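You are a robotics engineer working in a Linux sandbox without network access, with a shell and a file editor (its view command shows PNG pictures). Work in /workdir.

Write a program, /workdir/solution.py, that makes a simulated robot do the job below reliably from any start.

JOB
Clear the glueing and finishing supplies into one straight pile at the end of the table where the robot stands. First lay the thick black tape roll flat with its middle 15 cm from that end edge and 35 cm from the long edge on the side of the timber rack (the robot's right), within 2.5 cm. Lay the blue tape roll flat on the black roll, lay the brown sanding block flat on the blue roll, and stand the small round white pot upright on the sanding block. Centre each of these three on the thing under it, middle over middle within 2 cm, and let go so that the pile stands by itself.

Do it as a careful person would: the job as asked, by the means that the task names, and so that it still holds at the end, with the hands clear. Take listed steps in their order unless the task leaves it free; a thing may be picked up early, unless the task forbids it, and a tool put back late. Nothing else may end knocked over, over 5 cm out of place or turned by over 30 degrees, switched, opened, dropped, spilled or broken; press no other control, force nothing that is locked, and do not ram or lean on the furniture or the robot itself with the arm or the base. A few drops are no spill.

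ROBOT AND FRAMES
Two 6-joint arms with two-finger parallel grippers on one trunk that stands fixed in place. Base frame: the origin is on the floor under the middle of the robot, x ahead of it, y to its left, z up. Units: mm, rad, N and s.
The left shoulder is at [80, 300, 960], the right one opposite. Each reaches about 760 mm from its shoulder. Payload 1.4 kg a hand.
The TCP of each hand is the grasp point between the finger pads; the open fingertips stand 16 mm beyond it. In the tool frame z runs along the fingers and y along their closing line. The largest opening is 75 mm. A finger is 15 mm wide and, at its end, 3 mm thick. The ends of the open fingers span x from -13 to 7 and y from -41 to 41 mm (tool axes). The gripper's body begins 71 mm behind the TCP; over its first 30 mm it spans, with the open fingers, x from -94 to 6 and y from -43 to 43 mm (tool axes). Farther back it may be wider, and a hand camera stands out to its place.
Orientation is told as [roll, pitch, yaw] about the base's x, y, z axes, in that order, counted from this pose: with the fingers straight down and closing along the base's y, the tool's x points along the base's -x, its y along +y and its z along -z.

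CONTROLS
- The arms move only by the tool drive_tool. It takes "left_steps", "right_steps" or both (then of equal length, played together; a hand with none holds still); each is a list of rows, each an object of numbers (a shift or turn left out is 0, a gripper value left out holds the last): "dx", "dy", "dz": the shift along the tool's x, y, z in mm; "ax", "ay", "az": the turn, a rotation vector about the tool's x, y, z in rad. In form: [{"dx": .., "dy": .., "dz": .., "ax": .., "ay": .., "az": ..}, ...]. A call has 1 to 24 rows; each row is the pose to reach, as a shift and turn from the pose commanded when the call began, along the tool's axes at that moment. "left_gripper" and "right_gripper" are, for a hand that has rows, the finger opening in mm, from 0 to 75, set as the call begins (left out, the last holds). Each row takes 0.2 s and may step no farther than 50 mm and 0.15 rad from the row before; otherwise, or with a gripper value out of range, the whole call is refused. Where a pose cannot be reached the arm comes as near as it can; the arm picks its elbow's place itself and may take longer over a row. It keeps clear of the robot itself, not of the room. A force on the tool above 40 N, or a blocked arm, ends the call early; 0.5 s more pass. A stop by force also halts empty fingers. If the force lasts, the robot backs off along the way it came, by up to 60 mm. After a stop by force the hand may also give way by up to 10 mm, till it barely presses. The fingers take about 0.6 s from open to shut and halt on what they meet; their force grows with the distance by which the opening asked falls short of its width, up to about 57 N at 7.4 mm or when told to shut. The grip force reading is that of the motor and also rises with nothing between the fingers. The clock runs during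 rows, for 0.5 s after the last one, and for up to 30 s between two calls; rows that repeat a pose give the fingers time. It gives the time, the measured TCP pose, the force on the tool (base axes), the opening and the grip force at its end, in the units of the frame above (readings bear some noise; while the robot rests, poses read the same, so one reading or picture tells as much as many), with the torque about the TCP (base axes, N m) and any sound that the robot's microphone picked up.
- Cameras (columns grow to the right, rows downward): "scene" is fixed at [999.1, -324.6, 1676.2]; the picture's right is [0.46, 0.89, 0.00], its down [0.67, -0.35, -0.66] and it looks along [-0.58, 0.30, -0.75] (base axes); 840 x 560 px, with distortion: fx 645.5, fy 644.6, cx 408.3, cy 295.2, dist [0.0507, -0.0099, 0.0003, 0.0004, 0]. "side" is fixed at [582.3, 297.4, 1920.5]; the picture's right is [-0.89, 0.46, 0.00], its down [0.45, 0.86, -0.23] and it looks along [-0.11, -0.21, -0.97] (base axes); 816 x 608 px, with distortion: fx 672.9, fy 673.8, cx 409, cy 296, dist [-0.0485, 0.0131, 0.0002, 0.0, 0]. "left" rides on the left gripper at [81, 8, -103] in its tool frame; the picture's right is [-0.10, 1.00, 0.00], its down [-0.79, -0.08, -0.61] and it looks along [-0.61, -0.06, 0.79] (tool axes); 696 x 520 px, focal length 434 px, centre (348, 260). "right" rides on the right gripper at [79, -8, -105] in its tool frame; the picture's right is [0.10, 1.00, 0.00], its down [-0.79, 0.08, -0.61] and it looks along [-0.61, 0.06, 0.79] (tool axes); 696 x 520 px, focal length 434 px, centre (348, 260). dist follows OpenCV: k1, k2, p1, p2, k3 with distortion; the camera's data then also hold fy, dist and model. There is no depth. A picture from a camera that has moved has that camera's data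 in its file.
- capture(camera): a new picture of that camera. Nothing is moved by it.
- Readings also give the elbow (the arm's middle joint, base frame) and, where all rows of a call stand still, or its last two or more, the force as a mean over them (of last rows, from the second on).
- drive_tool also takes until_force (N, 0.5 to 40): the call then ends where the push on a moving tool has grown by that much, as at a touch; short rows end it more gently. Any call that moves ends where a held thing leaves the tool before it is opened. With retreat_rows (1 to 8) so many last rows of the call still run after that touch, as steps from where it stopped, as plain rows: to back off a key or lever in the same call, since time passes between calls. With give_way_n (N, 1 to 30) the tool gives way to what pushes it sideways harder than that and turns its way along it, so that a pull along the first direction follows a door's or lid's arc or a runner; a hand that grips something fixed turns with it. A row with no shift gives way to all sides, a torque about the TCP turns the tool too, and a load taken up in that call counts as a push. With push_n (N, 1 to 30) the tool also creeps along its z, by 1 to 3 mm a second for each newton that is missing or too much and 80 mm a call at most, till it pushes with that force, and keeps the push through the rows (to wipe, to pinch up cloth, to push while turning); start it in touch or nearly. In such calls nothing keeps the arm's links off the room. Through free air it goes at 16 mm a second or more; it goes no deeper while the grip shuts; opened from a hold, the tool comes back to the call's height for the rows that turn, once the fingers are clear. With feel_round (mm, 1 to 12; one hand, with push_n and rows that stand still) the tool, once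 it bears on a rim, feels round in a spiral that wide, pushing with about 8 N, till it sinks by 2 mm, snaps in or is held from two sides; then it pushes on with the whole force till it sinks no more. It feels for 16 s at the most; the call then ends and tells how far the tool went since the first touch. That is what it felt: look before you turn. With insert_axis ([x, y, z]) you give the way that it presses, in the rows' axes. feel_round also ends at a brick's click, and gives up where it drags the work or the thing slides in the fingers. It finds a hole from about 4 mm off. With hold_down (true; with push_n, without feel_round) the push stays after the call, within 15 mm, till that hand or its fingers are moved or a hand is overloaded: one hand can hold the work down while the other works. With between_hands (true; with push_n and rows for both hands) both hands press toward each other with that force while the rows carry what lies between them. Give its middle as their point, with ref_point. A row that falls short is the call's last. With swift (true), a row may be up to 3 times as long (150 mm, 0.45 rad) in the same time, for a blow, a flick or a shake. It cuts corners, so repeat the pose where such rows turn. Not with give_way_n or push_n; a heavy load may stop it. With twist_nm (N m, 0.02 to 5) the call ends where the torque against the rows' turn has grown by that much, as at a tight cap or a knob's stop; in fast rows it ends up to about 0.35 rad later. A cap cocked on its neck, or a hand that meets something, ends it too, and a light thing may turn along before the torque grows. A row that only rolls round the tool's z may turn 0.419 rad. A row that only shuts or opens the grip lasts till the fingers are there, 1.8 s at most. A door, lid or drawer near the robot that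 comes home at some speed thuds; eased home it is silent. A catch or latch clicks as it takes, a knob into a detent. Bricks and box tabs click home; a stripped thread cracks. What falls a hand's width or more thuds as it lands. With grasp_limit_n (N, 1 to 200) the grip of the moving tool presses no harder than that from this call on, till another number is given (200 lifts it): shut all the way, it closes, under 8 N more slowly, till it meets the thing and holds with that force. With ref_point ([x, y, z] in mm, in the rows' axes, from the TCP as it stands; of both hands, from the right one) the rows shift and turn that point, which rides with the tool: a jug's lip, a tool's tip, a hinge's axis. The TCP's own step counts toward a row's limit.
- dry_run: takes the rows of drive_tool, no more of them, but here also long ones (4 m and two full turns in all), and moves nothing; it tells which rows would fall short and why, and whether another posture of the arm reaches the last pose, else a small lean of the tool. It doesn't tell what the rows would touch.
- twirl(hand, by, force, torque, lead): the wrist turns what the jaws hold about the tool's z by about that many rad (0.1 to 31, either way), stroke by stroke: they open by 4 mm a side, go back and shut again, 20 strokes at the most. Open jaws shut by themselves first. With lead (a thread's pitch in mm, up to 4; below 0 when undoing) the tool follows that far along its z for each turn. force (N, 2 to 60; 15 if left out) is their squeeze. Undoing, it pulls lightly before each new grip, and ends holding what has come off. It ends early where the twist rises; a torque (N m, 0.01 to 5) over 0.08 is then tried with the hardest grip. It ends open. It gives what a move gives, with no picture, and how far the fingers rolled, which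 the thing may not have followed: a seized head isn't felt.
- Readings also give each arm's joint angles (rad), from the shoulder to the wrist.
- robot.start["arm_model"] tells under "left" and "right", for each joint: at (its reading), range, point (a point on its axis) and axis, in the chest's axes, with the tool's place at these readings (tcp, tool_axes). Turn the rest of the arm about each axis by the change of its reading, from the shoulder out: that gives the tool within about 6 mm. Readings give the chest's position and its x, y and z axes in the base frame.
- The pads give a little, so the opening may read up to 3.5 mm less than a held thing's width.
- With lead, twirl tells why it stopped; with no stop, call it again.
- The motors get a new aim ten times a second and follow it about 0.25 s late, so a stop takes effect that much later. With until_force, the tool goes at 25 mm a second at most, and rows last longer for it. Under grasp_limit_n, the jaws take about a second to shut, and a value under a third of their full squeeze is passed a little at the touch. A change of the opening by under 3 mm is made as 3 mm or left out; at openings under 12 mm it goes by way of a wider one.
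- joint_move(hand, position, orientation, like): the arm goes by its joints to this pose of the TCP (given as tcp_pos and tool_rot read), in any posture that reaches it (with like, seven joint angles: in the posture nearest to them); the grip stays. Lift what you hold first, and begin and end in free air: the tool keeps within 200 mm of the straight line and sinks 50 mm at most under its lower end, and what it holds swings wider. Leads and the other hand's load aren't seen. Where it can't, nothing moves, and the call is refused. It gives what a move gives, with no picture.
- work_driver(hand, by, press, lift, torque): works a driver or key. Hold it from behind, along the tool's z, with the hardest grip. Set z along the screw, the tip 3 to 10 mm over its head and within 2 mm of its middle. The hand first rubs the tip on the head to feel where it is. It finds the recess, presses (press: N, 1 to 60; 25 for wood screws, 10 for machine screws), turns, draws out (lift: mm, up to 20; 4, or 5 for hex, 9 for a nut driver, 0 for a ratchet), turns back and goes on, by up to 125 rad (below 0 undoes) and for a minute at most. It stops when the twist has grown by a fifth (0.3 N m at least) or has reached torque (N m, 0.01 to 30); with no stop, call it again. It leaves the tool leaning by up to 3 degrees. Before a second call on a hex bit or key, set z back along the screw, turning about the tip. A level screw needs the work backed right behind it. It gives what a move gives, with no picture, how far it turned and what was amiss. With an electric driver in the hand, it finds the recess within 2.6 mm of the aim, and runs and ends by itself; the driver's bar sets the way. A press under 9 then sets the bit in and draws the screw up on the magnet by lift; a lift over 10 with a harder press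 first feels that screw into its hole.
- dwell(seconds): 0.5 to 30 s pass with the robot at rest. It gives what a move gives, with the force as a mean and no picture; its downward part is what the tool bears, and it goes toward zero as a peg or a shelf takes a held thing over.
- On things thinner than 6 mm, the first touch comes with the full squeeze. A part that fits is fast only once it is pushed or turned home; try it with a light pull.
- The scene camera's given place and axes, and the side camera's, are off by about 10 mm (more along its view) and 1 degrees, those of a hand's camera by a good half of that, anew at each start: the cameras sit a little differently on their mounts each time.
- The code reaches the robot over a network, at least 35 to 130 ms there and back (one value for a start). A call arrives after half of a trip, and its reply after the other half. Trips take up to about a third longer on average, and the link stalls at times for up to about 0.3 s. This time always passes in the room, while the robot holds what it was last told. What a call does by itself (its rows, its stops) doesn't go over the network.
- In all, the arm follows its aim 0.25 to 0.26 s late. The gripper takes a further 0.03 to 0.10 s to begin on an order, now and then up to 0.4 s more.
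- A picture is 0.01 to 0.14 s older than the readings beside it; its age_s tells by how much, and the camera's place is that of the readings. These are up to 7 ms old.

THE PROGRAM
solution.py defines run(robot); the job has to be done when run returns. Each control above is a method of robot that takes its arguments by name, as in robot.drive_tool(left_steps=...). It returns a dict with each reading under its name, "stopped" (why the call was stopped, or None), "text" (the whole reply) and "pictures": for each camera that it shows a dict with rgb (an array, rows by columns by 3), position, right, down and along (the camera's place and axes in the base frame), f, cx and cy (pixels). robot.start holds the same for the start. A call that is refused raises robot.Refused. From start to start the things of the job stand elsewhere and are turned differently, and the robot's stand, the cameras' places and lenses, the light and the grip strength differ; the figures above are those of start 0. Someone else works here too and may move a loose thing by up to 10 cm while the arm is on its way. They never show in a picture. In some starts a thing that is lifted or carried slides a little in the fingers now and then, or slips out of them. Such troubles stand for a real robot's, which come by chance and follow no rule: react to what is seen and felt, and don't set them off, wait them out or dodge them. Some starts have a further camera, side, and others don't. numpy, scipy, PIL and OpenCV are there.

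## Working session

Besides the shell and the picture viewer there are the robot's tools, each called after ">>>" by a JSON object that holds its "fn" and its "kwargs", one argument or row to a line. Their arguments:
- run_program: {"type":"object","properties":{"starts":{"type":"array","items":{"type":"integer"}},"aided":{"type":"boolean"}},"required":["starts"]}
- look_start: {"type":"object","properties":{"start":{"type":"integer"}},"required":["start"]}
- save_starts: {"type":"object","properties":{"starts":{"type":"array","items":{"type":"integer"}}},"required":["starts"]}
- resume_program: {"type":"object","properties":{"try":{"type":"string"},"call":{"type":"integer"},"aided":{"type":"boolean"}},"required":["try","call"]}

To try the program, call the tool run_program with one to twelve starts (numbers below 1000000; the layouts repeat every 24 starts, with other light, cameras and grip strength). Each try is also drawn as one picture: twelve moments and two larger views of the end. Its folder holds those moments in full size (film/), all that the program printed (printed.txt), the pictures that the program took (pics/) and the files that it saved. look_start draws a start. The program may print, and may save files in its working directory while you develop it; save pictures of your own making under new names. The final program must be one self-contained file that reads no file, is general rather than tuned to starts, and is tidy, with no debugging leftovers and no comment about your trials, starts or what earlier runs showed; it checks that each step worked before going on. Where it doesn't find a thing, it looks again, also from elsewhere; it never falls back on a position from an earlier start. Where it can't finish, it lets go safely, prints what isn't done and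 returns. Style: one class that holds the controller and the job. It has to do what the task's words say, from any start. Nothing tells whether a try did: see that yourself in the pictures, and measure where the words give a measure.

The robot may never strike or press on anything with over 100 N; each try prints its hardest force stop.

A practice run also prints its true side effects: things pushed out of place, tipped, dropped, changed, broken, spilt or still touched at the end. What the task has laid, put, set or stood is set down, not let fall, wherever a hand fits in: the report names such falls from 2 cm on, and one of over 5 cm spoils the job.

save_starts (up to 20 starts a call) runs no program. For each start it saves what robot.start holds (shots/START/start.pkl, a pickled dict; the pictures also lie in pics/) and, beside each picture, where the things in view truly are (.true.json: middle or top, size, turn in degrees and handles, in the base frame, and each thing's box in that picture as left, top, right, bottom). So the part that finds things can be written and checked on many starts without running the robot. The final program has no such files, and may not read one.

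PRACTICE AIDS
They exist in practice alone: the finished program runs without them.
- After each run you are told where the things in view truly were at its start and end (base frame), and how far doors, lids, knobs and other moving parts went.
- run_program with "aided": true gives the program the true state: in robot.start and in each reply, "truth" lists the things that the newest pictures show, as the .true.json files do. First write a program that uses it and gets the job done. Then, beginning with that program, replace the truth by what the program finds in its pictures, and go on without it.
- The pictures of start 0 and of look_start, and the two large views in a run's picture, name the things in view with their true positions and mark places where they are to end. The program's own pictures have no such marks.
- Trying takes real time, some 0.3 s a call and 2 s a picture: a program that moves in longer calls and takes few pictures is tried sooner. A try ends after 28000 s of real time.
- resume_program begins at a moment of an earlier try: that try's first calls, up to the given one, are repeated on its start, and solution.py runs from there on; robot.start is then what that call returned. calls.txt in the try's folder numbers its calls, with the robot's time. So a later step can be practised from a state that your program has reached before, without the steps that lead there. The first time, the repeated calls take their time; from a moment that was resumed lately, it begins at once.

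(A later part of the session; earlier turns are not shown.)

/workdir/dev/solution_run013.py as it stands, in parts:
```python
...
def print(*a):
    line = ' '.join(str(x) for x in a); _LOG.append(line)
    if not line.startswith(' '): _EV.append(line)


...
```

>>> {"fn": "run_program", "kwargs": {
  "starts": [133,134,135,136,137,138,139,140,141,142,143]
}}

```text
start 133: the program ran to its end; ended at 292 s after 277 calls; force stops 0; side effects: none; picture: runs/025_start133/film.png
truly, at the start (base frame, mm): duct tape middle [671.0, -221.0, 924.0], turned -72.0 degrees; near table end top [590.0, 90.0, 900.0], turned -90.0 degrees; masking tape middle [683.0, 180.0, 912.0], turned 163.0 degrees; sanding block middle [543.0, 217.0, 915.0], turned 0.0 degrees; glue pot middle [519.0, -282.0, 923.0], turned -170.0 degrees; number 5 battery pack middle [589.0, 346.0, 925.0], turned 80.0 degrees; cordless screwdriver middle [586.0, 329.0, 1039.0], turned 80.0 degrees; cordless screwdriver direction switch middle [583.0, 339.0, 1065.0], slid to 5.0 (shut -5.0, open 5.0); cordless screwdriver clutch ring middle [599.0, 400.0, 1098.0], turned to 270.0 degrees (shut 0.0, open 270.0); cordless screwdriver gear switch middle [588.0, 338.0, 1130.0], slid to 0.0 (shut 0.0, open 11.0); cordless screwdriver chuck middle [605.0, 437.0, 1098.0], turned to 0.0 degrees (shut 0.0, open 360.0)
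truly, at the end (base frame, mm): duct tape middle [594.0, -9.0, 924.0], turned -54.0 degrees; near table end top [590.0, 90.0, 900.0], turned -90.0 degrees; masking tape middle [590.0, -5.0, 960.0], turned 118.0 degrees; sanding block middle [594.0, -7.0, 988.0], turned -31.0 degrees; glue pot middle [596.0, -5.0, 1026.0], turned -153.0 degrees; cordless screwdriver direction switch middle [583.0, 339.0, 1065.0], slid to 5.0 (shut -5.0, open 5.0); cordless screwdriver middle [586.0, 329.0, 1039.0], turned 80.0 degrees; cordless screwdriver gear switch middle [588.0, 338.0, 1130.0], slid to 0.0 (shut 0.0, open 11.0); cordless screwdriver clutch ring middle [599.0, 400.0, 1098.0], turned to 270.0 degrees (shut 0.0, open 270.0); cordless screwdriver chuck middle [605.0, 437.0, 1098.0], turned to 0.0 degrees (shut 0.0, open 360.0); number 5 battery pack middle [589.0, 346.0, 925.0], turned 80.0 degrees
truly, parts that move: cordless screwdriver direction switch slides from -5 (shut) to 5 (open) mm: 5 at the start, 5 to 5 on the way, 5 at the end; cordless screwdriver clutch ring turns from 0 (shut) to 270 (open) degrees: 270 at the start, 270 to 270 on the way, 270 at the end; cordless screwdriver gear switch slides from 0 (shut) to 11 (open) mm: 0 at the start, 0 to 0 on the way, 0 at the end; cordless screwdriver chuck turns from 0 (shut) to 360 (open) degrees: 0 at the start, 0 to 0 on the way, 0 at the end
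The pile stands.

start 134: the program ran to its end; ended at 221 s after 186 calls; force stops 0; side effects: none; picture: runs/025_start134/film.png
truly, at the start (base frame, mm): duct tape middle [650.0, -272.0, 924.0], turned 3.0 degrees; near table end top [540.0, 40.0, 900.0], turned -90.0 degrees; masking tape middle [650.0, 146.0, 912.0], turned -23.0 degrees; sanding block middle [502.0, 61.0, 915.0], turned 0.0 degrees; glue pot middle [456.0, -198.0, 923.0], turned -119.0 degrees; number 5 battery pack middle [539.0, 296.0, 925.0], turned 80.0 degrees; cordless screwdriver trigger middle [541.0, 305.0, 1046.0], slid to -0.0 (shut 0.0, open 8.0); cordless screwdriver middle [536.0, 279.0, 1039.0], turned 80.0 degrees; cordless screwdriver direction switch middle [533.0, 289.0, 1065.0], slid to 5.0 (shut -5.0, open 5.0); cordless screwdriver clutch ring middle [549.0, 350.0, 1098.0], turned to 270.0 degrees (shut 0.0, open 270.0); cordless screwdriver gear switch middle [538.0, 288.0, 1130.0], slid to 0.0 (shut 0.0, open 11.0); cordless screwdriver chuck middle [555.0, 387.0, 1098.0], turned to 0.0 degrees (shut 0.0, open 360.0)
truly, at the end (base frame, mm): duct tape middle [551.0, -59.0, 924.0], turned 25.0 degrees; near table end top [540.0, 40.0, 900.0], turned -90.0 degrees; masking tape middle [550.0, -59.0, 960.0], turned -70.0 degrees; sanding block middle [552.0, -63.0, 988.0], turned -30.0 degrees; glue pot middle [557.0, -59.0, 1026.0], turned -117.0 degrees; cordless screwdriver direction switch middle [533.0, 289.0, 1065.0], slid to 5.0 (shut -5.0, open 5.0); cordless screwdriver middle [536.0, 279.0, 1039.0], turned 80.0 degrees; cordless screwdriver gear switch middle [538.0, 288.0, 1130.0], slid to 0.0 (shut 0.0, open 11.0);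 cordless screwdriver trigger middle [541.0, 305.0, 1046.0], slid to -0.0 (shut 0.0, open 8.0); cordless screwdriver clutch ring middle [549.0, 350.0, 1098.0], turned to 270.0 degrees (shut 0.0, open 270.0); cordless screwdriver chuck middle [555.0, 387.0, 1098.0], turned to 0.0 degrees (shut 0.0, open 360.0); number 5 battery pack middle [539.0, 296.0, 925.0], turned 80.0 degrees
truly, parts that move: cordless screwdriver trigger slides from 0 (shut) to 8 (open) mm: -0 at the start, -0 to -0 on the way, -0 at the end; cordless screwdriver direction switch slides from -5 (shut) to 5 (open) mm: 5 at the start, 5 to 5 on the way, 5 at the end; cordless screwdriver clutch ring turns from 0 (shut) to 270 (open) degrees: 270 at the start, 270 to 270 on the way, 270 at the end; cordless screwdriver gear switch slides from 0 (shut) to 11 (open) mm: 0 at the start, 0 to 0 on the way, 0 at the end; cordless screwdriver chuck turns from 0 (shut) to 360 (open) degrees: 0 at the start, 0 to 0 on the way, 0 at the end
The pile stands.

start 135: the program ran to its end; ended at 207 s after 172 calls; force stops 0; side effects: none; picture: runs/025_start135/film.png
truly, at the start (base frame, mm): duct tape middle [631.0, -291.0, 924.0], turned -66.0 degrees; near table end top [540.0, -10.0, 900.0], turned -90.0 degrees; masking tape middle [638.0, 46.0, 912.0], turned 93.0 degrees; sanding block middle [510.0, 9.0, 915.0], turned 0.0 degrees; glue pot middle [481.0, -319.0, 923.0], turned 164.0 degrees; number 5 battery pack middle [539.0, 246.0, 925.0], turned 80.0 degrees; cordless screwdriver middle [536.0, 229.0, 1039.0], turned 80.0 degrees; cordless screwdriver clutch ring middle [549.0, 300.0, 1098.0], turned to 270.0 degrees (shut 0.0, open 270.0); cordless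 screwdriver chuck middle [555.0, 337.0, 1098.0], turned to 0.0 degrees (shut 0.0, open 360.0); cordless screwdriver gear switch middle [538.0, 238.0, 1130.0], slid to 0.0 (shut 0.0, open 11.0)
truly, at the end (base frame, mm): duct tape middle [551.0, -107.0, 924.0], turned -39.0 degrees; near table end top [540.0, -10.0, 900.0], turned -90.0 degrees; masking tape middle [551.0, -111.0, 960.0], turned 67.0 degrees; sanding block middle [554.0, -110.0, 988.0], turned 24.0 degrees; glue pot middle [555.0, -109.0, 1026.0], turned -176.0 degrees; cordless screwdriver direction switch middle [533.0, 239.0, 1065.0], slid to 5.0 (shut -5.0, open 5.0); cordless screwdriver gear switch middle [538.0, 238.0, 1130.0], slid to 0.0 (shut 0.0, open 11.0); cordless screwdriver middle [536.0, 229.0, 1039.0], turned 80.0 degrees; cordless screwdriver trigger middle [541.0, 255.0, 1046.0], slid to -0.0 (shut 0.0, open 8.0); cordless screwdriver clutch ring middle [549.0, 300.0, 1098.0], turned to 270.0 degrees (shut 0.0, open 270.0); cordless screwdriver chuck middle [555.0, 337.0, 1098.0], turned to 0.0 degrees (shut 0.0, open 360.0); number 5 battery pack middle [539.0, 246.0, 925.0], turned 80.0 degrees
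truly, parts that move: cordless screwdriver clutch ring turns from 0 (shut) to 270 (open) degrees: 270 at the start, 270 to 270 on the way, 270 at the end; cordless screwdriver chuck turns from 0 (shut) to 360 (open) degrees: 0 at the start, 0 to 0 on the way, 0 at the end; cordless screwdriver gear switch slides from 0 (shut) to 11 (open) mm: 0 at the start, 0 to 0 on the way, 0 at the end; cordless screwdriver direction switch slides from -5 (shut) to 5 (open) mm: 5 at the start, 5 to 5 on the way, 5 at the end; cordless screwdriver trigger slides from 0 (shut) to 8 (open) mm: -0 at the start, -0 to -0 on the way, -0 at the end
The pile stands.

start 136: the program ran to its end; ended at 300 s after 262 calls; force stops 0; side effects: none; picture: runs/025_start136/film.png
truly, at the start (base frame, mm): duct tape middle [656.0, -249.0, 924.0], turned -125.0 degrees; near table end top [540.0, 40.0, 900.0], turned -90.0 degrees; masking tape middle [665.0, 123.0, 912.0], turned -76.0 degrees; sanding block middle [515.0, 134.0, 915.0], turned 0.0 degrees; glue pot middle [486.0, -251.0, 923.0], turned 70.0 degrees; number 5 battery pack middle [539.0, 296.0, 925.0], turned 80.0 degrees; cordless screwdriver middle [536.0, 279.0, 1039.0], turned 80.0 degrees; cordless screwdriver trigger middle [541.0, 305.0, 1046.0], slid to -0.0 (shut 0.0, open 8.0); cordless screwdriver direction switch middle [533.0, 289.0, 1065.0], slid to 5.0 (shut -5.0, open 5.0); cordless screwdriver clutch ring middle [549.0, 350.0, 1098.0], turned to 270.0 degrees (shut 0.0, open 270.0); cordless screwdriver gear switch middle [538.0, 288.0, 1130.0], slid to 0.0 (shut 0.0, open 11.0); cordless screwdriver chuck middle [555.0, 387.0, 1098.0], turned to 0.0 degrees (shut 0.0,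 open 360.0)
truly, at the end (base frame, mm): duct tape middle [551.0, -59.0, 924.0], turned -119.0 degrees; near table end top [540.0, 40.0, 900.0], turned -90.0 degrees; masking tape middle [550.0, -60.0, 960.0], turned -85.0 degrees; sanding block middle [553.0, -58.0, 988.0], turned 24.0 degrees; glue pot middle [555.0, -54.0, 1026.0], turned 95.0 degrees; cordless screwdriver direction switch middle [533.0, 289.0, 1065.0], slid to 5.0 (shut -5.0, open 5.0); cordless screwdriver gear switch middle [538.0, 288.0, 1130.0], slid to 0.0 (shut 0.0, open 11.0); cordless screwdriver middle [536.0, 279.0, 1039.0], turned 80.0 degrees; cordless screwdriver trigger middle [541.0, 305.0, 1046.0], slid to -0.0 (shut 0.0, open 8.0); cordless screwdriver clutch ring middle [549.0, 350.0, 1098.0], turned to 270.0 degrees (shut 0.0, open 270.0); cordless screwdriver chuck middle [555.0, 387.0, 1098.0], turned to 0.0 degrees (shut 0.0, open 360.0); number 5 battery pack middle [539.0, 296.0, 925.0], turned 80.0 degrees
truly, parts that move: cordless screwdriver trigger slides from 0 (shut) to 8 (open) mm: -0 at the start, -0 to -0 on the way, -0 at the end; cordless screwdriver direction switch slides from -5 (shut) to 5 (open) mm: 5 at the start, 5 to 5 on the way, 5 at the end; cordless screwdriver clutch ring turns from 0 (shut) to 270 (open) degrees: 270 at the start, 270 to 270 on the way, 270 at the end; cordless screwdriver gear switch slides from 0 (shut) to 11 (open) mm: 0 at the start, 0 to 0 on the way, 0 at the end; cordless screwdriver chuck turns from 0 (shut) to 360 (open) degrees: 0 at the start, 0 to 0 on the way, 0 at the end
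The pile stands.

start 137: the program ran to its end; ended at 275 s after 235 calls; force stops 0; side effects: none; picture: runs/025_start137/film.png
truly, at the start (base frame, mm): duct tape middle [647.0, -327.0, 924.0], turned -58.0 degrees; near table end top [540.0, -10.0, 900.0], turned -90.0 degrees; masking tape middle [657.0, 90.0, 912.0], turned 132.0 degrees; sanding block middle [470.0, 59.0, 915.0], turned 0.0 degrees; glue pot middle [486.0, -254.0, 923.0], turned 166.0 degrees; number 5 battery pack middle [539.0, 246.0, 925.0], turned 80.0 degrees; cordless screwdriver trigger middle [541.0, 255.0, 1046.0], slid to -0.0 (shut 0.0, open 8.0); cordless screwdriver middle [536.0, 229.0, 1039.0], turned 80.0 degrees; cordless screwdriver direction switch middle [533.0, 239.0, 1065.0], slid to 5.0 (shut -5.0, open 5.0); cordless screwdriver clutch ring middle [549.0, 300.0, 1098.0], turned to 270.0 degrees (shut 0.0, open 270.0); cordless screwdriver chuck middle [555.0, 337.0, 1098.0], turned to 0.0 degrees (shut 0.0, open 360.0); cordless screwdriver gear switch middle [538.0, 238.0, 1130.0], slid to 0.0 (shut 0.0, open 11.0)
truly, at the end (base frame, mm): duct tape middle [555.0, -105.0, 924.0], turned -40.0 degrees; near table end top [540.0, -10.0, 900.0], turned -90.0 degrees; masking tape middle [559.0, -111.0, 960.0], turned 98.0 degrees; sanding block middle [563.0, -112.0, 988.0], turned 24.0 degrees; glue pot middle [567.0, -109.0, 1026.0], turned 176.0 degrees; cordless screwdriver direction switch middle [533.0, 239.0, 1065.0], slid to 5.0 (shut -5.0, open 5.0); cordless screwdriver gear switch middle [538.0, 238.0, 1130.0], slid to 0.0 (shut 0.0, open 11.0); cordless screwdriver middle [536.0, 229.0, 1039.0], turned 80.0 degrees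; cordless screwdriver trigger middle [541.0, 255.0, 1046.0], slid to -0.0 (shut 0.0, open 8.0); cordless screwdriver clutch ring middle [549.0, 300.0, 1098.0], turned to 270.0 degrees (shut 0.0, open 270.0); cordless screwdriver chuck middle [555.0, 337.0, 1098.0], turned to 0.0 degrees (shut 0.0, open 360.0); number 5 battery pack middle [539.0, 246.0, 925.0], turned 80.0 degrees
truly, parts that move: cordless screwdriver trigger slides from 0 (shut) to 8 (open) mm: -0 at the start, -0 to -0 on the way, -0 at the end; cordless screwdriver direction switch slides from -5 (shut) to 5 (open) mm: 5 at the start, 5 to 5 on the way, 5 at the end; cordless screwdriver clutch ring turns from 0 (shut) to 270 (open) degrees: 270 at the start, 270 to 270 on the way, 270 at the end; cordless screwdriver chuck turns from 0 (shut) to 360 (open) degrees: 0 at the start, 0 to 0 on the way, 0 at the end; cordless screwdriver gear switch slides from 0 (shut) to 11 (open) mm: 0 at the start, 0 to 0 on the way, 0 at the end
The pile stands.

start 138: the program ran to its end; ended at 260 s after 223 calls; force stops 0; side effects: none; picture: runs/025_start138/film.png
truly, at the start (base frame, mm): duct tape middle [518.0, -127.0, 924.0], turned 54.0 degrees; near table end top [540.0, 90.0, 900.0], turned -90.0 degrees; masking tape middle [665.0, 185.0, 912.0], turned -76.0 degrees; sanding block middle [507.0, 177.0, 915.0], turned 0.0 degrees; glue pot middle [458.0, -287.0, 923.0], turned 76.0 degrees; number 5 battery pack middle [539.0, 346.0, 925.0], turned 80.0 degrees; cordless screwdriver middle [536.0, 329.0, 1039.0], turned 80.0 degrees; cordless screwdriver trigger middle [541.0, 355.0, 1046.0], slid to -0.0 (shut 0.0, open 8.0); cordless screwdriver direction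 switch middle [533.0, 339.0, 1065.0], slid to 5.0 (shut -5.0, open 5.0); cordless screwdriver clutch ring middle [549.0, 400.0, 1098.0], turned to 270.0 degrees (shut 0.0, open 270.0); cordless screwdriver gear switch middle [538.0, 338.0, 1130.0], slid to 0.0 (shut 0.0, open 11.0); cordless screwdriver chuck middle [555.0, 437.0, 1098.0], turned to 0.0 degrees (shut 0.0, open 360.0)
truly, at the end (base frame, mm): duct tape middle [550.0, -7.0, 924.0], turned 61.0 degrees; near table end top [540.0, 90.0, 900.0], turned -90.0 degrees; masking tape middle [551.0, -9.0, 960.0], turned -96.0 degrees; sanding block middle [552.0, -10.0, 988.0], turned -24.0 degrees; glue pot middle [554.0, -9.0, 1026.0], turned 114.0 degrees; cordless screwdriver direction switch middle [533.0, 339.0, 1065.0], slid to 5.0 (shut -5.0, open 5.0); cordless screwdriver middle [536.0, 329.0, 1039.0], turned 80.0 degrees; cordless screwdriver gear switch middle [538.0, 338.0, 1130.0], slid to 0.0 (shut 0.0, open 11.0); cordless screwdriver trigger middle [541.0, 355.0, 1046.0], slid to -0.0 (shut 0.0, open 8.0); cordless screwdriver clutch ring middle [549.0, 400.0, 1098.0], turned to 270.0 degrees (shut 0.0, open 270.0); number 5 battery pack middle [539.0, 346.0, 925.0], turned 80.0 degrees; cordless screwdriver chuck middle [555.0, 437.0, 1098.0], turned to 0.0 degrees (shut 0.0, open 360.0)
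truly, parts that move: cordless screwdriver trigger slides from 0 (shut) to 8 (open) mm: -0 at the start, -0 to -0 on the way, -0 at the end; cordless screwdriver direction switch slides from -5 (shut) to 5 (open) mm: 5 at the start, 5 to 5 on the way, 5 at the end; cordless screwdriver clutch ring turns from 0 (shut) to 270 (open) degrees: 270 at the start, 270 to 270 on the way, 270 at the end; cordless screwdriver gear switch slides from 0 (shut) to 11 (open) mm: 0 at the start, 0 to 0 on the way, 0 at the end; cordless screwdriver chuck turns from 0 (shut) to 360 (open) degrees: 0 at the start, 0 to 0 on the way, 0 at the end
The pile stands.

start 139: the program ran to its end; ended at 224 s after 189 calls; force stops 0; side effects: none; picture: runs/025_start139/film.png
truly, at the start (base frame, mm): duct tape middle [577.0, -39.0, 924.0], turned 179.0 degrees; near table end top [540.0, 90.0, 900.0], turned -90.0 degrees; masking tape middle [669.0, 129.0, 912.0], turned 80.0 degrees; sanding block middle [534.0, 107.0, 915.0], turned 0.0 degrees; glue pot middle [477.0, -290.0, 923.0], turned -73.0 degrees; number 5 battery pack middle [539.0, 346.0, 925.0], turned 80.0 degrees; cordless screwdriver middle [536.0, 329.0, 1039.0], turned 80.0 degrees; cordless screwdriver direction switch middle [533.0, 339.0, 1065.0], slid to 5.0 (shut -5.0, open 5.0); cordless screwdriver clutch ring middle [549.0, 400.0, 1098.0], turned to 270.0 degrees (shut 0.0, open 270.0); cordless screwdriver gear switch middle [538.0, 338.0, 1130.0], slid to 0.0 (shut 0.0, open 11.0); cordless screwdriver chuck middle [555.0, 437.0, 1098.0], turned to 0.0 degrees (shut 0.0, open 360.0)
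truly, at the end (base frame, mm): duct tape middle [553.0, -8.0, 924.0], turned 174.0 degrees; near table end top [540.0, 90.0, 900.0], turned -90.0 degrees; masking tape middle [554.0, -11.0, 960.0], turned 65.0 degrees; sanding block middle [557.0, -13.0, 988.0], turned -32.0 degrees; glue pot middle [559.0, -11.0, 1026.0], turned -43.0 degrees; cordless screwdriver direction switch middle [533.0, 339.0, 1065.0], slid to 5.0 (shut -5.0, open 5.0); cordless screwdriver middle [536.0, 329.0, 1039.0], turned 80.0 degrees; cordless screwdriver gear switch middle [538.0, 338.0, 1130.0], slid to 0.0 (shut 0.0, open 11.0); cordless screwdriver trigger middle [541.0, 355.0, 1046.0], slid to -0.0 (shut 0.0, open 8.0); cordless screwdriver clutch ring middle [549.0, 400.0, 1098.0], turned to 270.0 degrees (shut 0.0, open 270.0); number 5 battery pack middle [539.0, 346.0, 925.0], turned 80.0 degrees; cordless screwdriver chuck middle [555.0, 437.0, 1098.0], turned to 0.0 degrees (shut 0.0, open 360.0)
truly, parts that move: cordless screwdriver direction switch slides from -5 (shut) to 5 (open) mm: 5 at the start, 5 to 5 on the way, 5 at the end; cordless screwdriver clutch ring turns from 0 (shut) to 270 (open) degrees: 270 at the start, 270 to 270 on the way, 270 at the end; cordless screwdriver gear switch slides from 0 (shut) to 11 (open) mm: 0 at the start, 0 to 0 on the way, 0 at the end; cordless screwdriver chuck turns from 0 (shut) to 360 (open) degrees: 0 at the start, 0 to 0 on the way, 0 at the end; cordless screwdriver trigger slides from 0 (shut) to 8 (open) mm: -0 at the start, -0 to -0 on the way, -0 at the end
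The pile stands.

start 140: the program ran to its end; ended at 206 s after 184 calls; force stops 0; side effects: none; picture: runs/025_start140/film.png
truly, at the start (base frame, mm): duct tape middle [613.0, -104.0, 924.0], turned 116.0 degrees; near table end top [540.0, 40.0, 900.0], turned -90.0 degrees; masking tape middle [625.0, 110.0, 912.0], turned -89.0 degrees; sanding block middle [484.0, 144.0, 915.0], turned 0.0 degrees; glue pot middle [508.0, -303.0, 923.0], turned -106.0 degrees; number 5 battery pack middle [539.0, 296.0, 925.0], turned 80.0 degrees; cordless screwdriver middle [536.0, 279.0, 1039.0], turned 80.0 degrees; cordless screwdriver direction switch middle [533.0, 289.0, 1065.0], slid to 5.0 (shut -5.0, open 5.0); cordless screwdriver clutch ring middle [549.0, 350.0, 1098.0], turned to 270.0 degrees (shut 0.0, open 270.0); cordless screwdriver gear switch middle [538.0, 288.0, 1130.0], slid to 0.0 (shut 0.0, open 11.0); cordless screwdriver chuck middle [555.0, 387.0, 1098.0], turned to 0.0 degrees (shut 0.0, open 360.0)
truly, at the end (base frame, mm): duct tape middle [553.0, -59.0, 924.0], turned 120.0 degrees; near table end top [540.0, 40.0, 900.0], turned -90.0 degrees; masking tape middle [554.0, -60.0, 960.0], turned -132.0 degrees; sanding block middle [555.0, -65.0, 988.0], turned -40.0 degrees; glue pot middle [557.0, -64.0, 1026.0], turned -77.0 degrees; cordless screwdriver direction switch middle [533.0, 289.0, 1065.0], slid to 5.0 (shut -5.0, open 5.0); cordless screwdriver middle [536.0, 279.0, 1039.0], turned 80.0 degrees; cordless screwdriver gear switch middle [538.0, 288.0, 1130.0], slid to 0.0 (shut 0.0, open 11.0); cordless screwdriver trigger middle [541.0, 305.0, 1046.0], slid to -0.0 (shut 0.0, open 8.0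); cordless screwdriver clutch ring middle [549.0, 350.0, 1098.0], turned to 270.0 degrees (shut 0.0, open 270.0); cordless screwdriver chuck middle [555.0, 387.0, 1098.0], turned to 0.0 degrees (shut 0.0, open 360.0); number 5 battery pack middle [539.0, 296.0, 925.0], turned 80.0 degrees
truly, parts that move: cordless screwdriver direction switch slides from -5 (shut) to 5 (open) mm: 5 at the start, 5 to 5 on the way, 5 at the end; cordless screwdriver clutch ring turns from 0 (shut) to 270 (open) degrees: 270 at the start, 270 to 270 on the way, 270 at the end; cordless screwdriver gear switch slides from 0 (shut) to 11 (open) mm: 0 at the start, 0 to 0 on the way, 0 at the end; cordless screwdriver chuck turns from 0 (shut) to 360 (open) degrees: 0 at the start, 0 to 0 on the way, 0 at the end; cordless screwdriver trigger slides from 0 (shut) to 8 (open) mm: -0 at the start, -0 to -0 on the way, -0 at the end
The pile stands.

start 141: the program ran to its end; ended at 215 s after 175 calls; force stops 0; side effects: none; picture: runs/025_start141/film.png
truly, at the start (base frame, mm): duct tape middle [586.0, -131.0, 924.0], turned 132.0 degrees; near table end top [540.0, -10.0, 900.0], turned -90.0 degrees; masking tape middle [658.0, 50.0, 912.0], turned -90.0 degrees; sanding block middle [534.0, 86.0, 915.0], turned 0.0 degrees; glue pot middle [487.0, -301.0, 923.0], turned -157.0 degrees; number 5 battery pack middle [539.0, 246.0, 925.0], turned 80.0 degrees; cordless screwdriver trigger middle [541.0, 255.0, 1046.0], slid to -0.0 (shut 0.0, open 8.0); cordless screwdriver middle [536.0, 229.0, 1039.0], turned 80.0 degrees; cordless screwdriver direction switch middle [533.0, 239.0, 1065.0], slid to 5.0 (shut -5.0, open 5.0); cordless screwdriver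 clutch ring middle [549.0, 300.0, 1098.0], turned to 270.0 degrees (shut 0.0, open 270.0); cordless screwdriver chuck middle [555.0, 337.0, 1098.0], turned to 0.0 degrees (shut 0.0, open 360.0); cordless screwdriver gear switch middle [538.0, 238.0, 1130.0], slid to 0.0 (shut 0.0, open 11.0)
truly, at the end (base frame, mm): duct tape middle [554.0, -105.0, 924.0], turned 131.0 degrees; near table end top [540.0, -10.0, 900.0], turned -90.0 degrees; masking tape middle [555.0, -110.0, 960.0], turned -121.0 degrees; sanding block middle [557.0, -116.0, 988.0], turned -40.0 degrees; glue pot middle [558.0, -114.0, 1026.0], turned -139.0 degrees; cordless screwdriver direction switch middle [533.0, 239.0, 1065.0], slid to 5.0 (shut -5.0, open 5.0); cordless screwdriver gear switch middle [538.0, 238.0, 1130.0], slid to 0.0 (shut 0.0, open 11.0); cordless screwdriver middle [536.0, 229.0, 1039.0], turned 80.0 degrees; cordless screwdriver trigger middle [541.0, 255.0, 1046.0], slid to -0.0 (shut 0.0, open 8.0); cordless screwdriver clutch ring middle [549.0, 300.0, 1098.0], turned to 270.0 degrees (shut 0.0, open 270.0); cordless screwdriver chuck middle [555.0, 337.0, 1098.0], turned to 0.0 degrees (shut 0.0, open 360.0); number 5 battery pack middle [539.0, 246.0, 925.0], turned 80.0 degrees
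truly, parts that move: cordless screwdriver trigger slides from 0 (shut) to 8 (open) mm: -0 at the start, -0 to -0 on the way, -0 at the end; cordless screwdriver direction switch slides from -5 (shut) to 5 (open) mm: 5 at the start, 5 to 5 on the way, 5 at the end; cordless screwdriver clutch ring turns from 0 (shut) to 270 (open) degrees: 270 at the start, 270 to 270 on the way, 270 at the end; cordless screwdriver chuck turns from 0 (shut) to 360 (open) degrees: 0 at the start, 0 to 0 on the way, 0 at the end; cordless screwdriver gear switch slides from 0 (shut) to 11 (open) mm: 0 at the start, 0 to 0 on the way, 0 at the end
The pile stands.

start 142: the program ran to its end; ended at 311 s after 256 calls; force stops 0; side effects: none; picture: runs/025_start142/film.png
truly, at the start (base frame, mm): duct tape middle [655.0, -112.0, 924.0], turned -56.0 degrees; near table end top [540.0, 40.0, 900.0], turned -90.0 degrees; masking tape middle [661.0, 140.0, 912.0], turned -126.0 degrees; sanding block middle [443.0, 124.0, 915.0], turned 0.0 degrees; glue pot middle [584.0, -296.0, 923.0], turned 114.0 degrees; number 5 battery pack middle [539.0, 296.0, 925.0], turned 80.0 degrees; cordless screwdriver middle [536.0, 279.0, 1039.0], turned 80.0 degrees; cordless screwdriver trigger middle [541.0, 305.0, 1046.0], slid to -0.0 (shut 0.0, open 8.0); cordless screwdriver direction switch middle [533.0, 289.0, 1065.0], slid to 5.0 (shut -5.0, open 5.0); cordless screwdriver clutch ring middle [549.0, 350.0, 1098.0], turned to 270.0 degrees (shut 0.0, open 270.0); cordless screwdriver gear switch middle [538.0, 288.0, 1130.0], slid to 0.0 (shut 0.0, open 11.0); cordless screwdriver chuck middle [555.0, 387.0, 1098.0], turned to 0.0 degrees (shut 0.0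, open 360.0)
truly, at the end (base frame, mm): duct tape middle [552.0, -56.0, 924.0], turned -51.0 degrees; near table end top [540.0, 40.0, 900.0], turned -90.0 degrees; masking tape middle [554.0, -58.0, 960.0], turned -160.0 degrees; sanding block middle [558.0, -58.0, 988.0], turned 23.0 degrees; glue pot middle [563.0, -53.0, 1026.0], turned 131.0 degrees; cordless screwdriver direction switch middle [533.0, 289.0, 1065.0], slid to 5.0 (shut -5.0, open 5.0); cordless screwdriver gear switch middle [538.0, 288.0, 1130.0], slid to 0.0 (shut 0.0, open 11.0); cordless screwdriver middle [536.0, 279.0, 1039.0], turned 80.0 degrees; cordless screwdriver trigger middle [541.0, 305.0, 1046.0], slid to -0.0 (shut 0.0, open 8.0); cordless screwdriver clutch ring middle [549.0, 350.0, 1098.0], turned to 270.0 degrees (shut 0.0, open 270.0); cordless screwdriver chuck middle [555.0, 387.0, 1098.0], turned to 0.0 degrees (shut 0.0, open 360.0); number 5 battery pack middle [539.0, 296.0, 925.0], turned 80.0 degrees
truly, parts that move: cordless screwdriver trigger slides from 0 (shut) to 8 (open) mm: -0 at the start, -0 to -0 on the way, -0 at the end; cordless screwdriver direction switch slides from -5 (shut) to 5 (open) mm: 5 at the start, 5 to 5 on the way, 5 at the end; cordless screwdriver clutch ring turns from 0 (shut) to 270 (open) degrees: 270 at the start, 270 to 270 on the way, 270 at the end; cordless screwdriver gear switch slides from 0 (shut) to 11 (open) mm: 0 at the start, 0 to 0 on the way, 0 at the end; cordless screwdriver chuck turns from 0 (shut) to 360 (open) degrees: 0 at the start, 0 to 0 on the way, 0 at the end
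The pile stands.

start 143: the program ran to its end; ended at 246 s after 228 calls; force stops 0; side effects: none; picture: runs/025_start143/film.png
truly, at the start (base frame, mm): duct tape middle [562.0, 4.0, 924.0], turned -152.0 degrees; near table end top [590.0, 190.0, 900.0], turned -90.0 degrees; masking tape middle [713.0, 267.0, 912.0], turned 74.0 degrees; sanding block middle [506.0, 222.0, 915.0], turned 0.0 degrees; glue pot middle [564.0, -182.0, 923.0], turned 112.0 degrees; number 5 battery pack middle [589.0, 446.0, 925.0], turned 80.0 degrees; cordless screwdriver middle [586.0, 429.0, 1039.0], turned 80.0 degrees; cordless screwdriver direction switch middle [583.0, 439.0, 1065.0], slid to 5.0 (shut -5.0, open 5.0); cordless screwdriver gear switch middle [588.0, 438.0, 1130.0], slid to 0.0 (shut 0.0, open 11.0); cordless screwdriver clutch ring middle [599.0, 500.0, 1098.0], turned to 270.0 degrees (shut 0.0, open 270.0); cordless screwdriver chuck middle [605.0, 537.0, 1098.0], turned to 0.0 degrees (shut 0.0, open 360.0)
truly, at the end (base frame, mm): duct tape middle [604.0, 93.0, 924.0], turned -144.0 degrees; near table end top [590.0, 190.0, 900.0], turned -90.0 degrees; masking tape middle [606.0, 92.0, 960.0], turned 59.0 degrees; sanding block middle [607.0, 90.0, 988.0], turned -16.0 degrees; glue pot middle [611.0, 86.0, 1026.0], turned 138.0 degrees; cordless screwdriver middle [586.0, 429.0, 1039.0], turned 80.0 degrees; cordless screwdriver direction switch middle [583.0, 439.0, 1065.0], slid to 5.0 (shut -5.0, open 5.0); cordless screwdriver gear switch middle [588.0, 438.0, 1130.0], slid to 0.0 (shut 0.0, open 11.0); cordless screwdriver trigger middle [591.0, 455.0, 1046.0], slid to -0.0 (shut 0.0, open 8.0); cordless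 screwdriver clutch ring middle [599.0, 500.0, 1098.0], turned to 270.0 degrees (shut 0.0, open 270.0); number 5 battery pack middle [589.0, 446.0, 925.0], turned 80.0 degrees; cordless screwdriver chuck middle [605.0, 537.0, 1098.0], turned to 0.0 degrees (shut 0.0, open 360.0)
truly, parts that move: cordless screwdriver direction switch slides from -5 (shut) to 5 (open) mm: 5 at the start, 5 to 5 on the way, 5 at the end; cordless screwdriver gear switch slides from 0 (shut) to 11 (open) mm: 0 at the start, 0 to 0 on the way, 0 at the end; cordless screwdriver clutch ring turns from 0 (shut) to 270 (open) degrees: 270 at the start, 270 to 270 on the way, 270 at the end; cordless screwdriver chuck turns from 0 (shut) to 360 (open) degrees: 0 at the start, 0 to 0 on the way, 0 at the end; cordless screwdriver trigger slides from 0 (shut) to 8 (open) mm: -0 at the start, -0 to -0 on the way, -0 at the end
The pile stands.
```

```bash
cd /workdir && md5sum solution.py && head -3 runs/025_start133/calls.txt | cut -c1-200; for d in runs/023_* runs/025_*; do echo "$(basename $d): $(grep -i -E -o 'thud|stopped[^;]{0,60}|left the[^;]{0,30}|slip[^;]{0,30}' $d/calls.txt | sort | uniq -c | tr '\n' ' ' | cut -c1-160) $(grep -v 'pile stands' $d/printed.txt | tr '\n' ' ')"; done; python3 - <<'E'
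import cv2,numpy as np
ims=[cv2.imread('/workdir/runs/%s/film.png'%r)[:600] for r in ('025_start133','025_start142','025_start136','023_start132')]
cv2.imwrite('/tmp/a.png',cv2.resize(np.vstack([np.hstack(ims[:2]),np.hstack(ims[2:])]),None,fx=.75,fy=.75,interpolation=cv2.INTER_AREA)); print('ok')
E
```

```text
657bfa15db71750fa4c0962d9b15776a  solution.py
1 3.1 s drive_tool
2 6.2 s drive_tool
3 6.2 s capture
023_start120:  
023_start121:  
023_start122:  
023_start123:  The sanding block slipped out of the fingers. 
023_start124:  The blue tape roll slipped out of the fingers. 
023_start125:  
023_start126:  
023_start128:  
023_start129:  
023_start130:  
023_start131:  
023_start132:  
025_start133:  
025_start134:  
025_start135:  
025_start136:  
025_start137:  
025_start138:  
025_start139:  
025_start140:  
025_start141:  
025_start142:  
025_start143:  
ok
```

View /tmp/a.png

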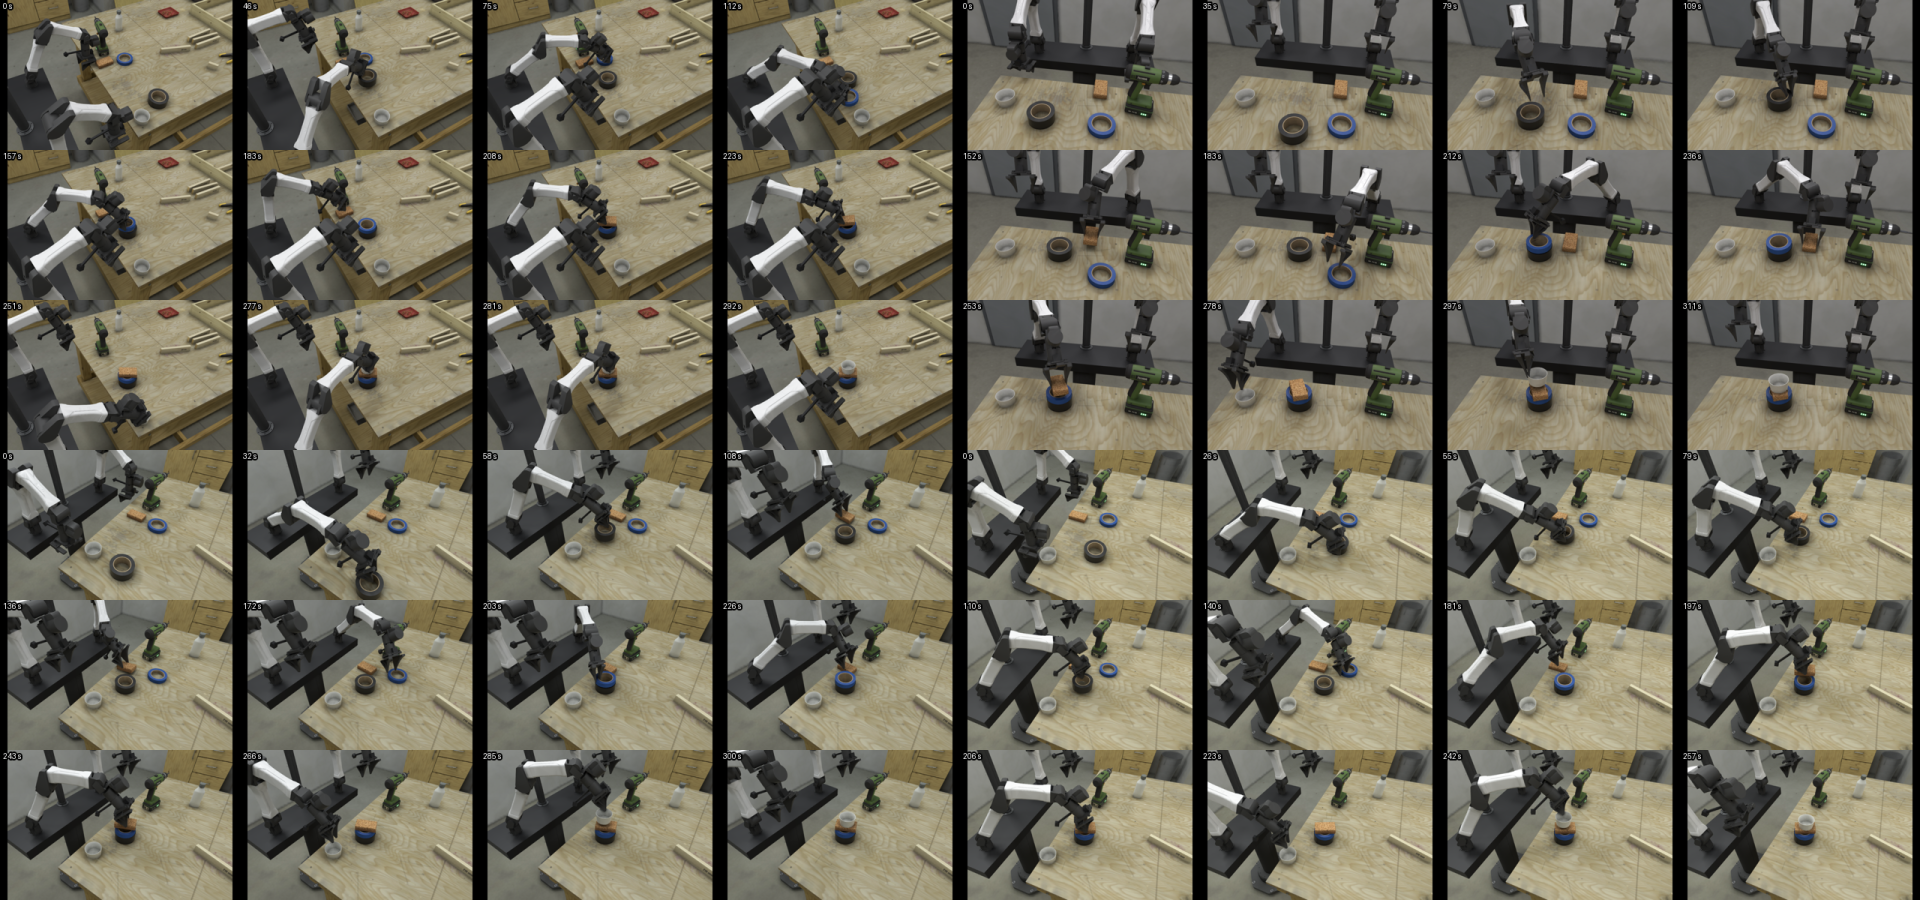

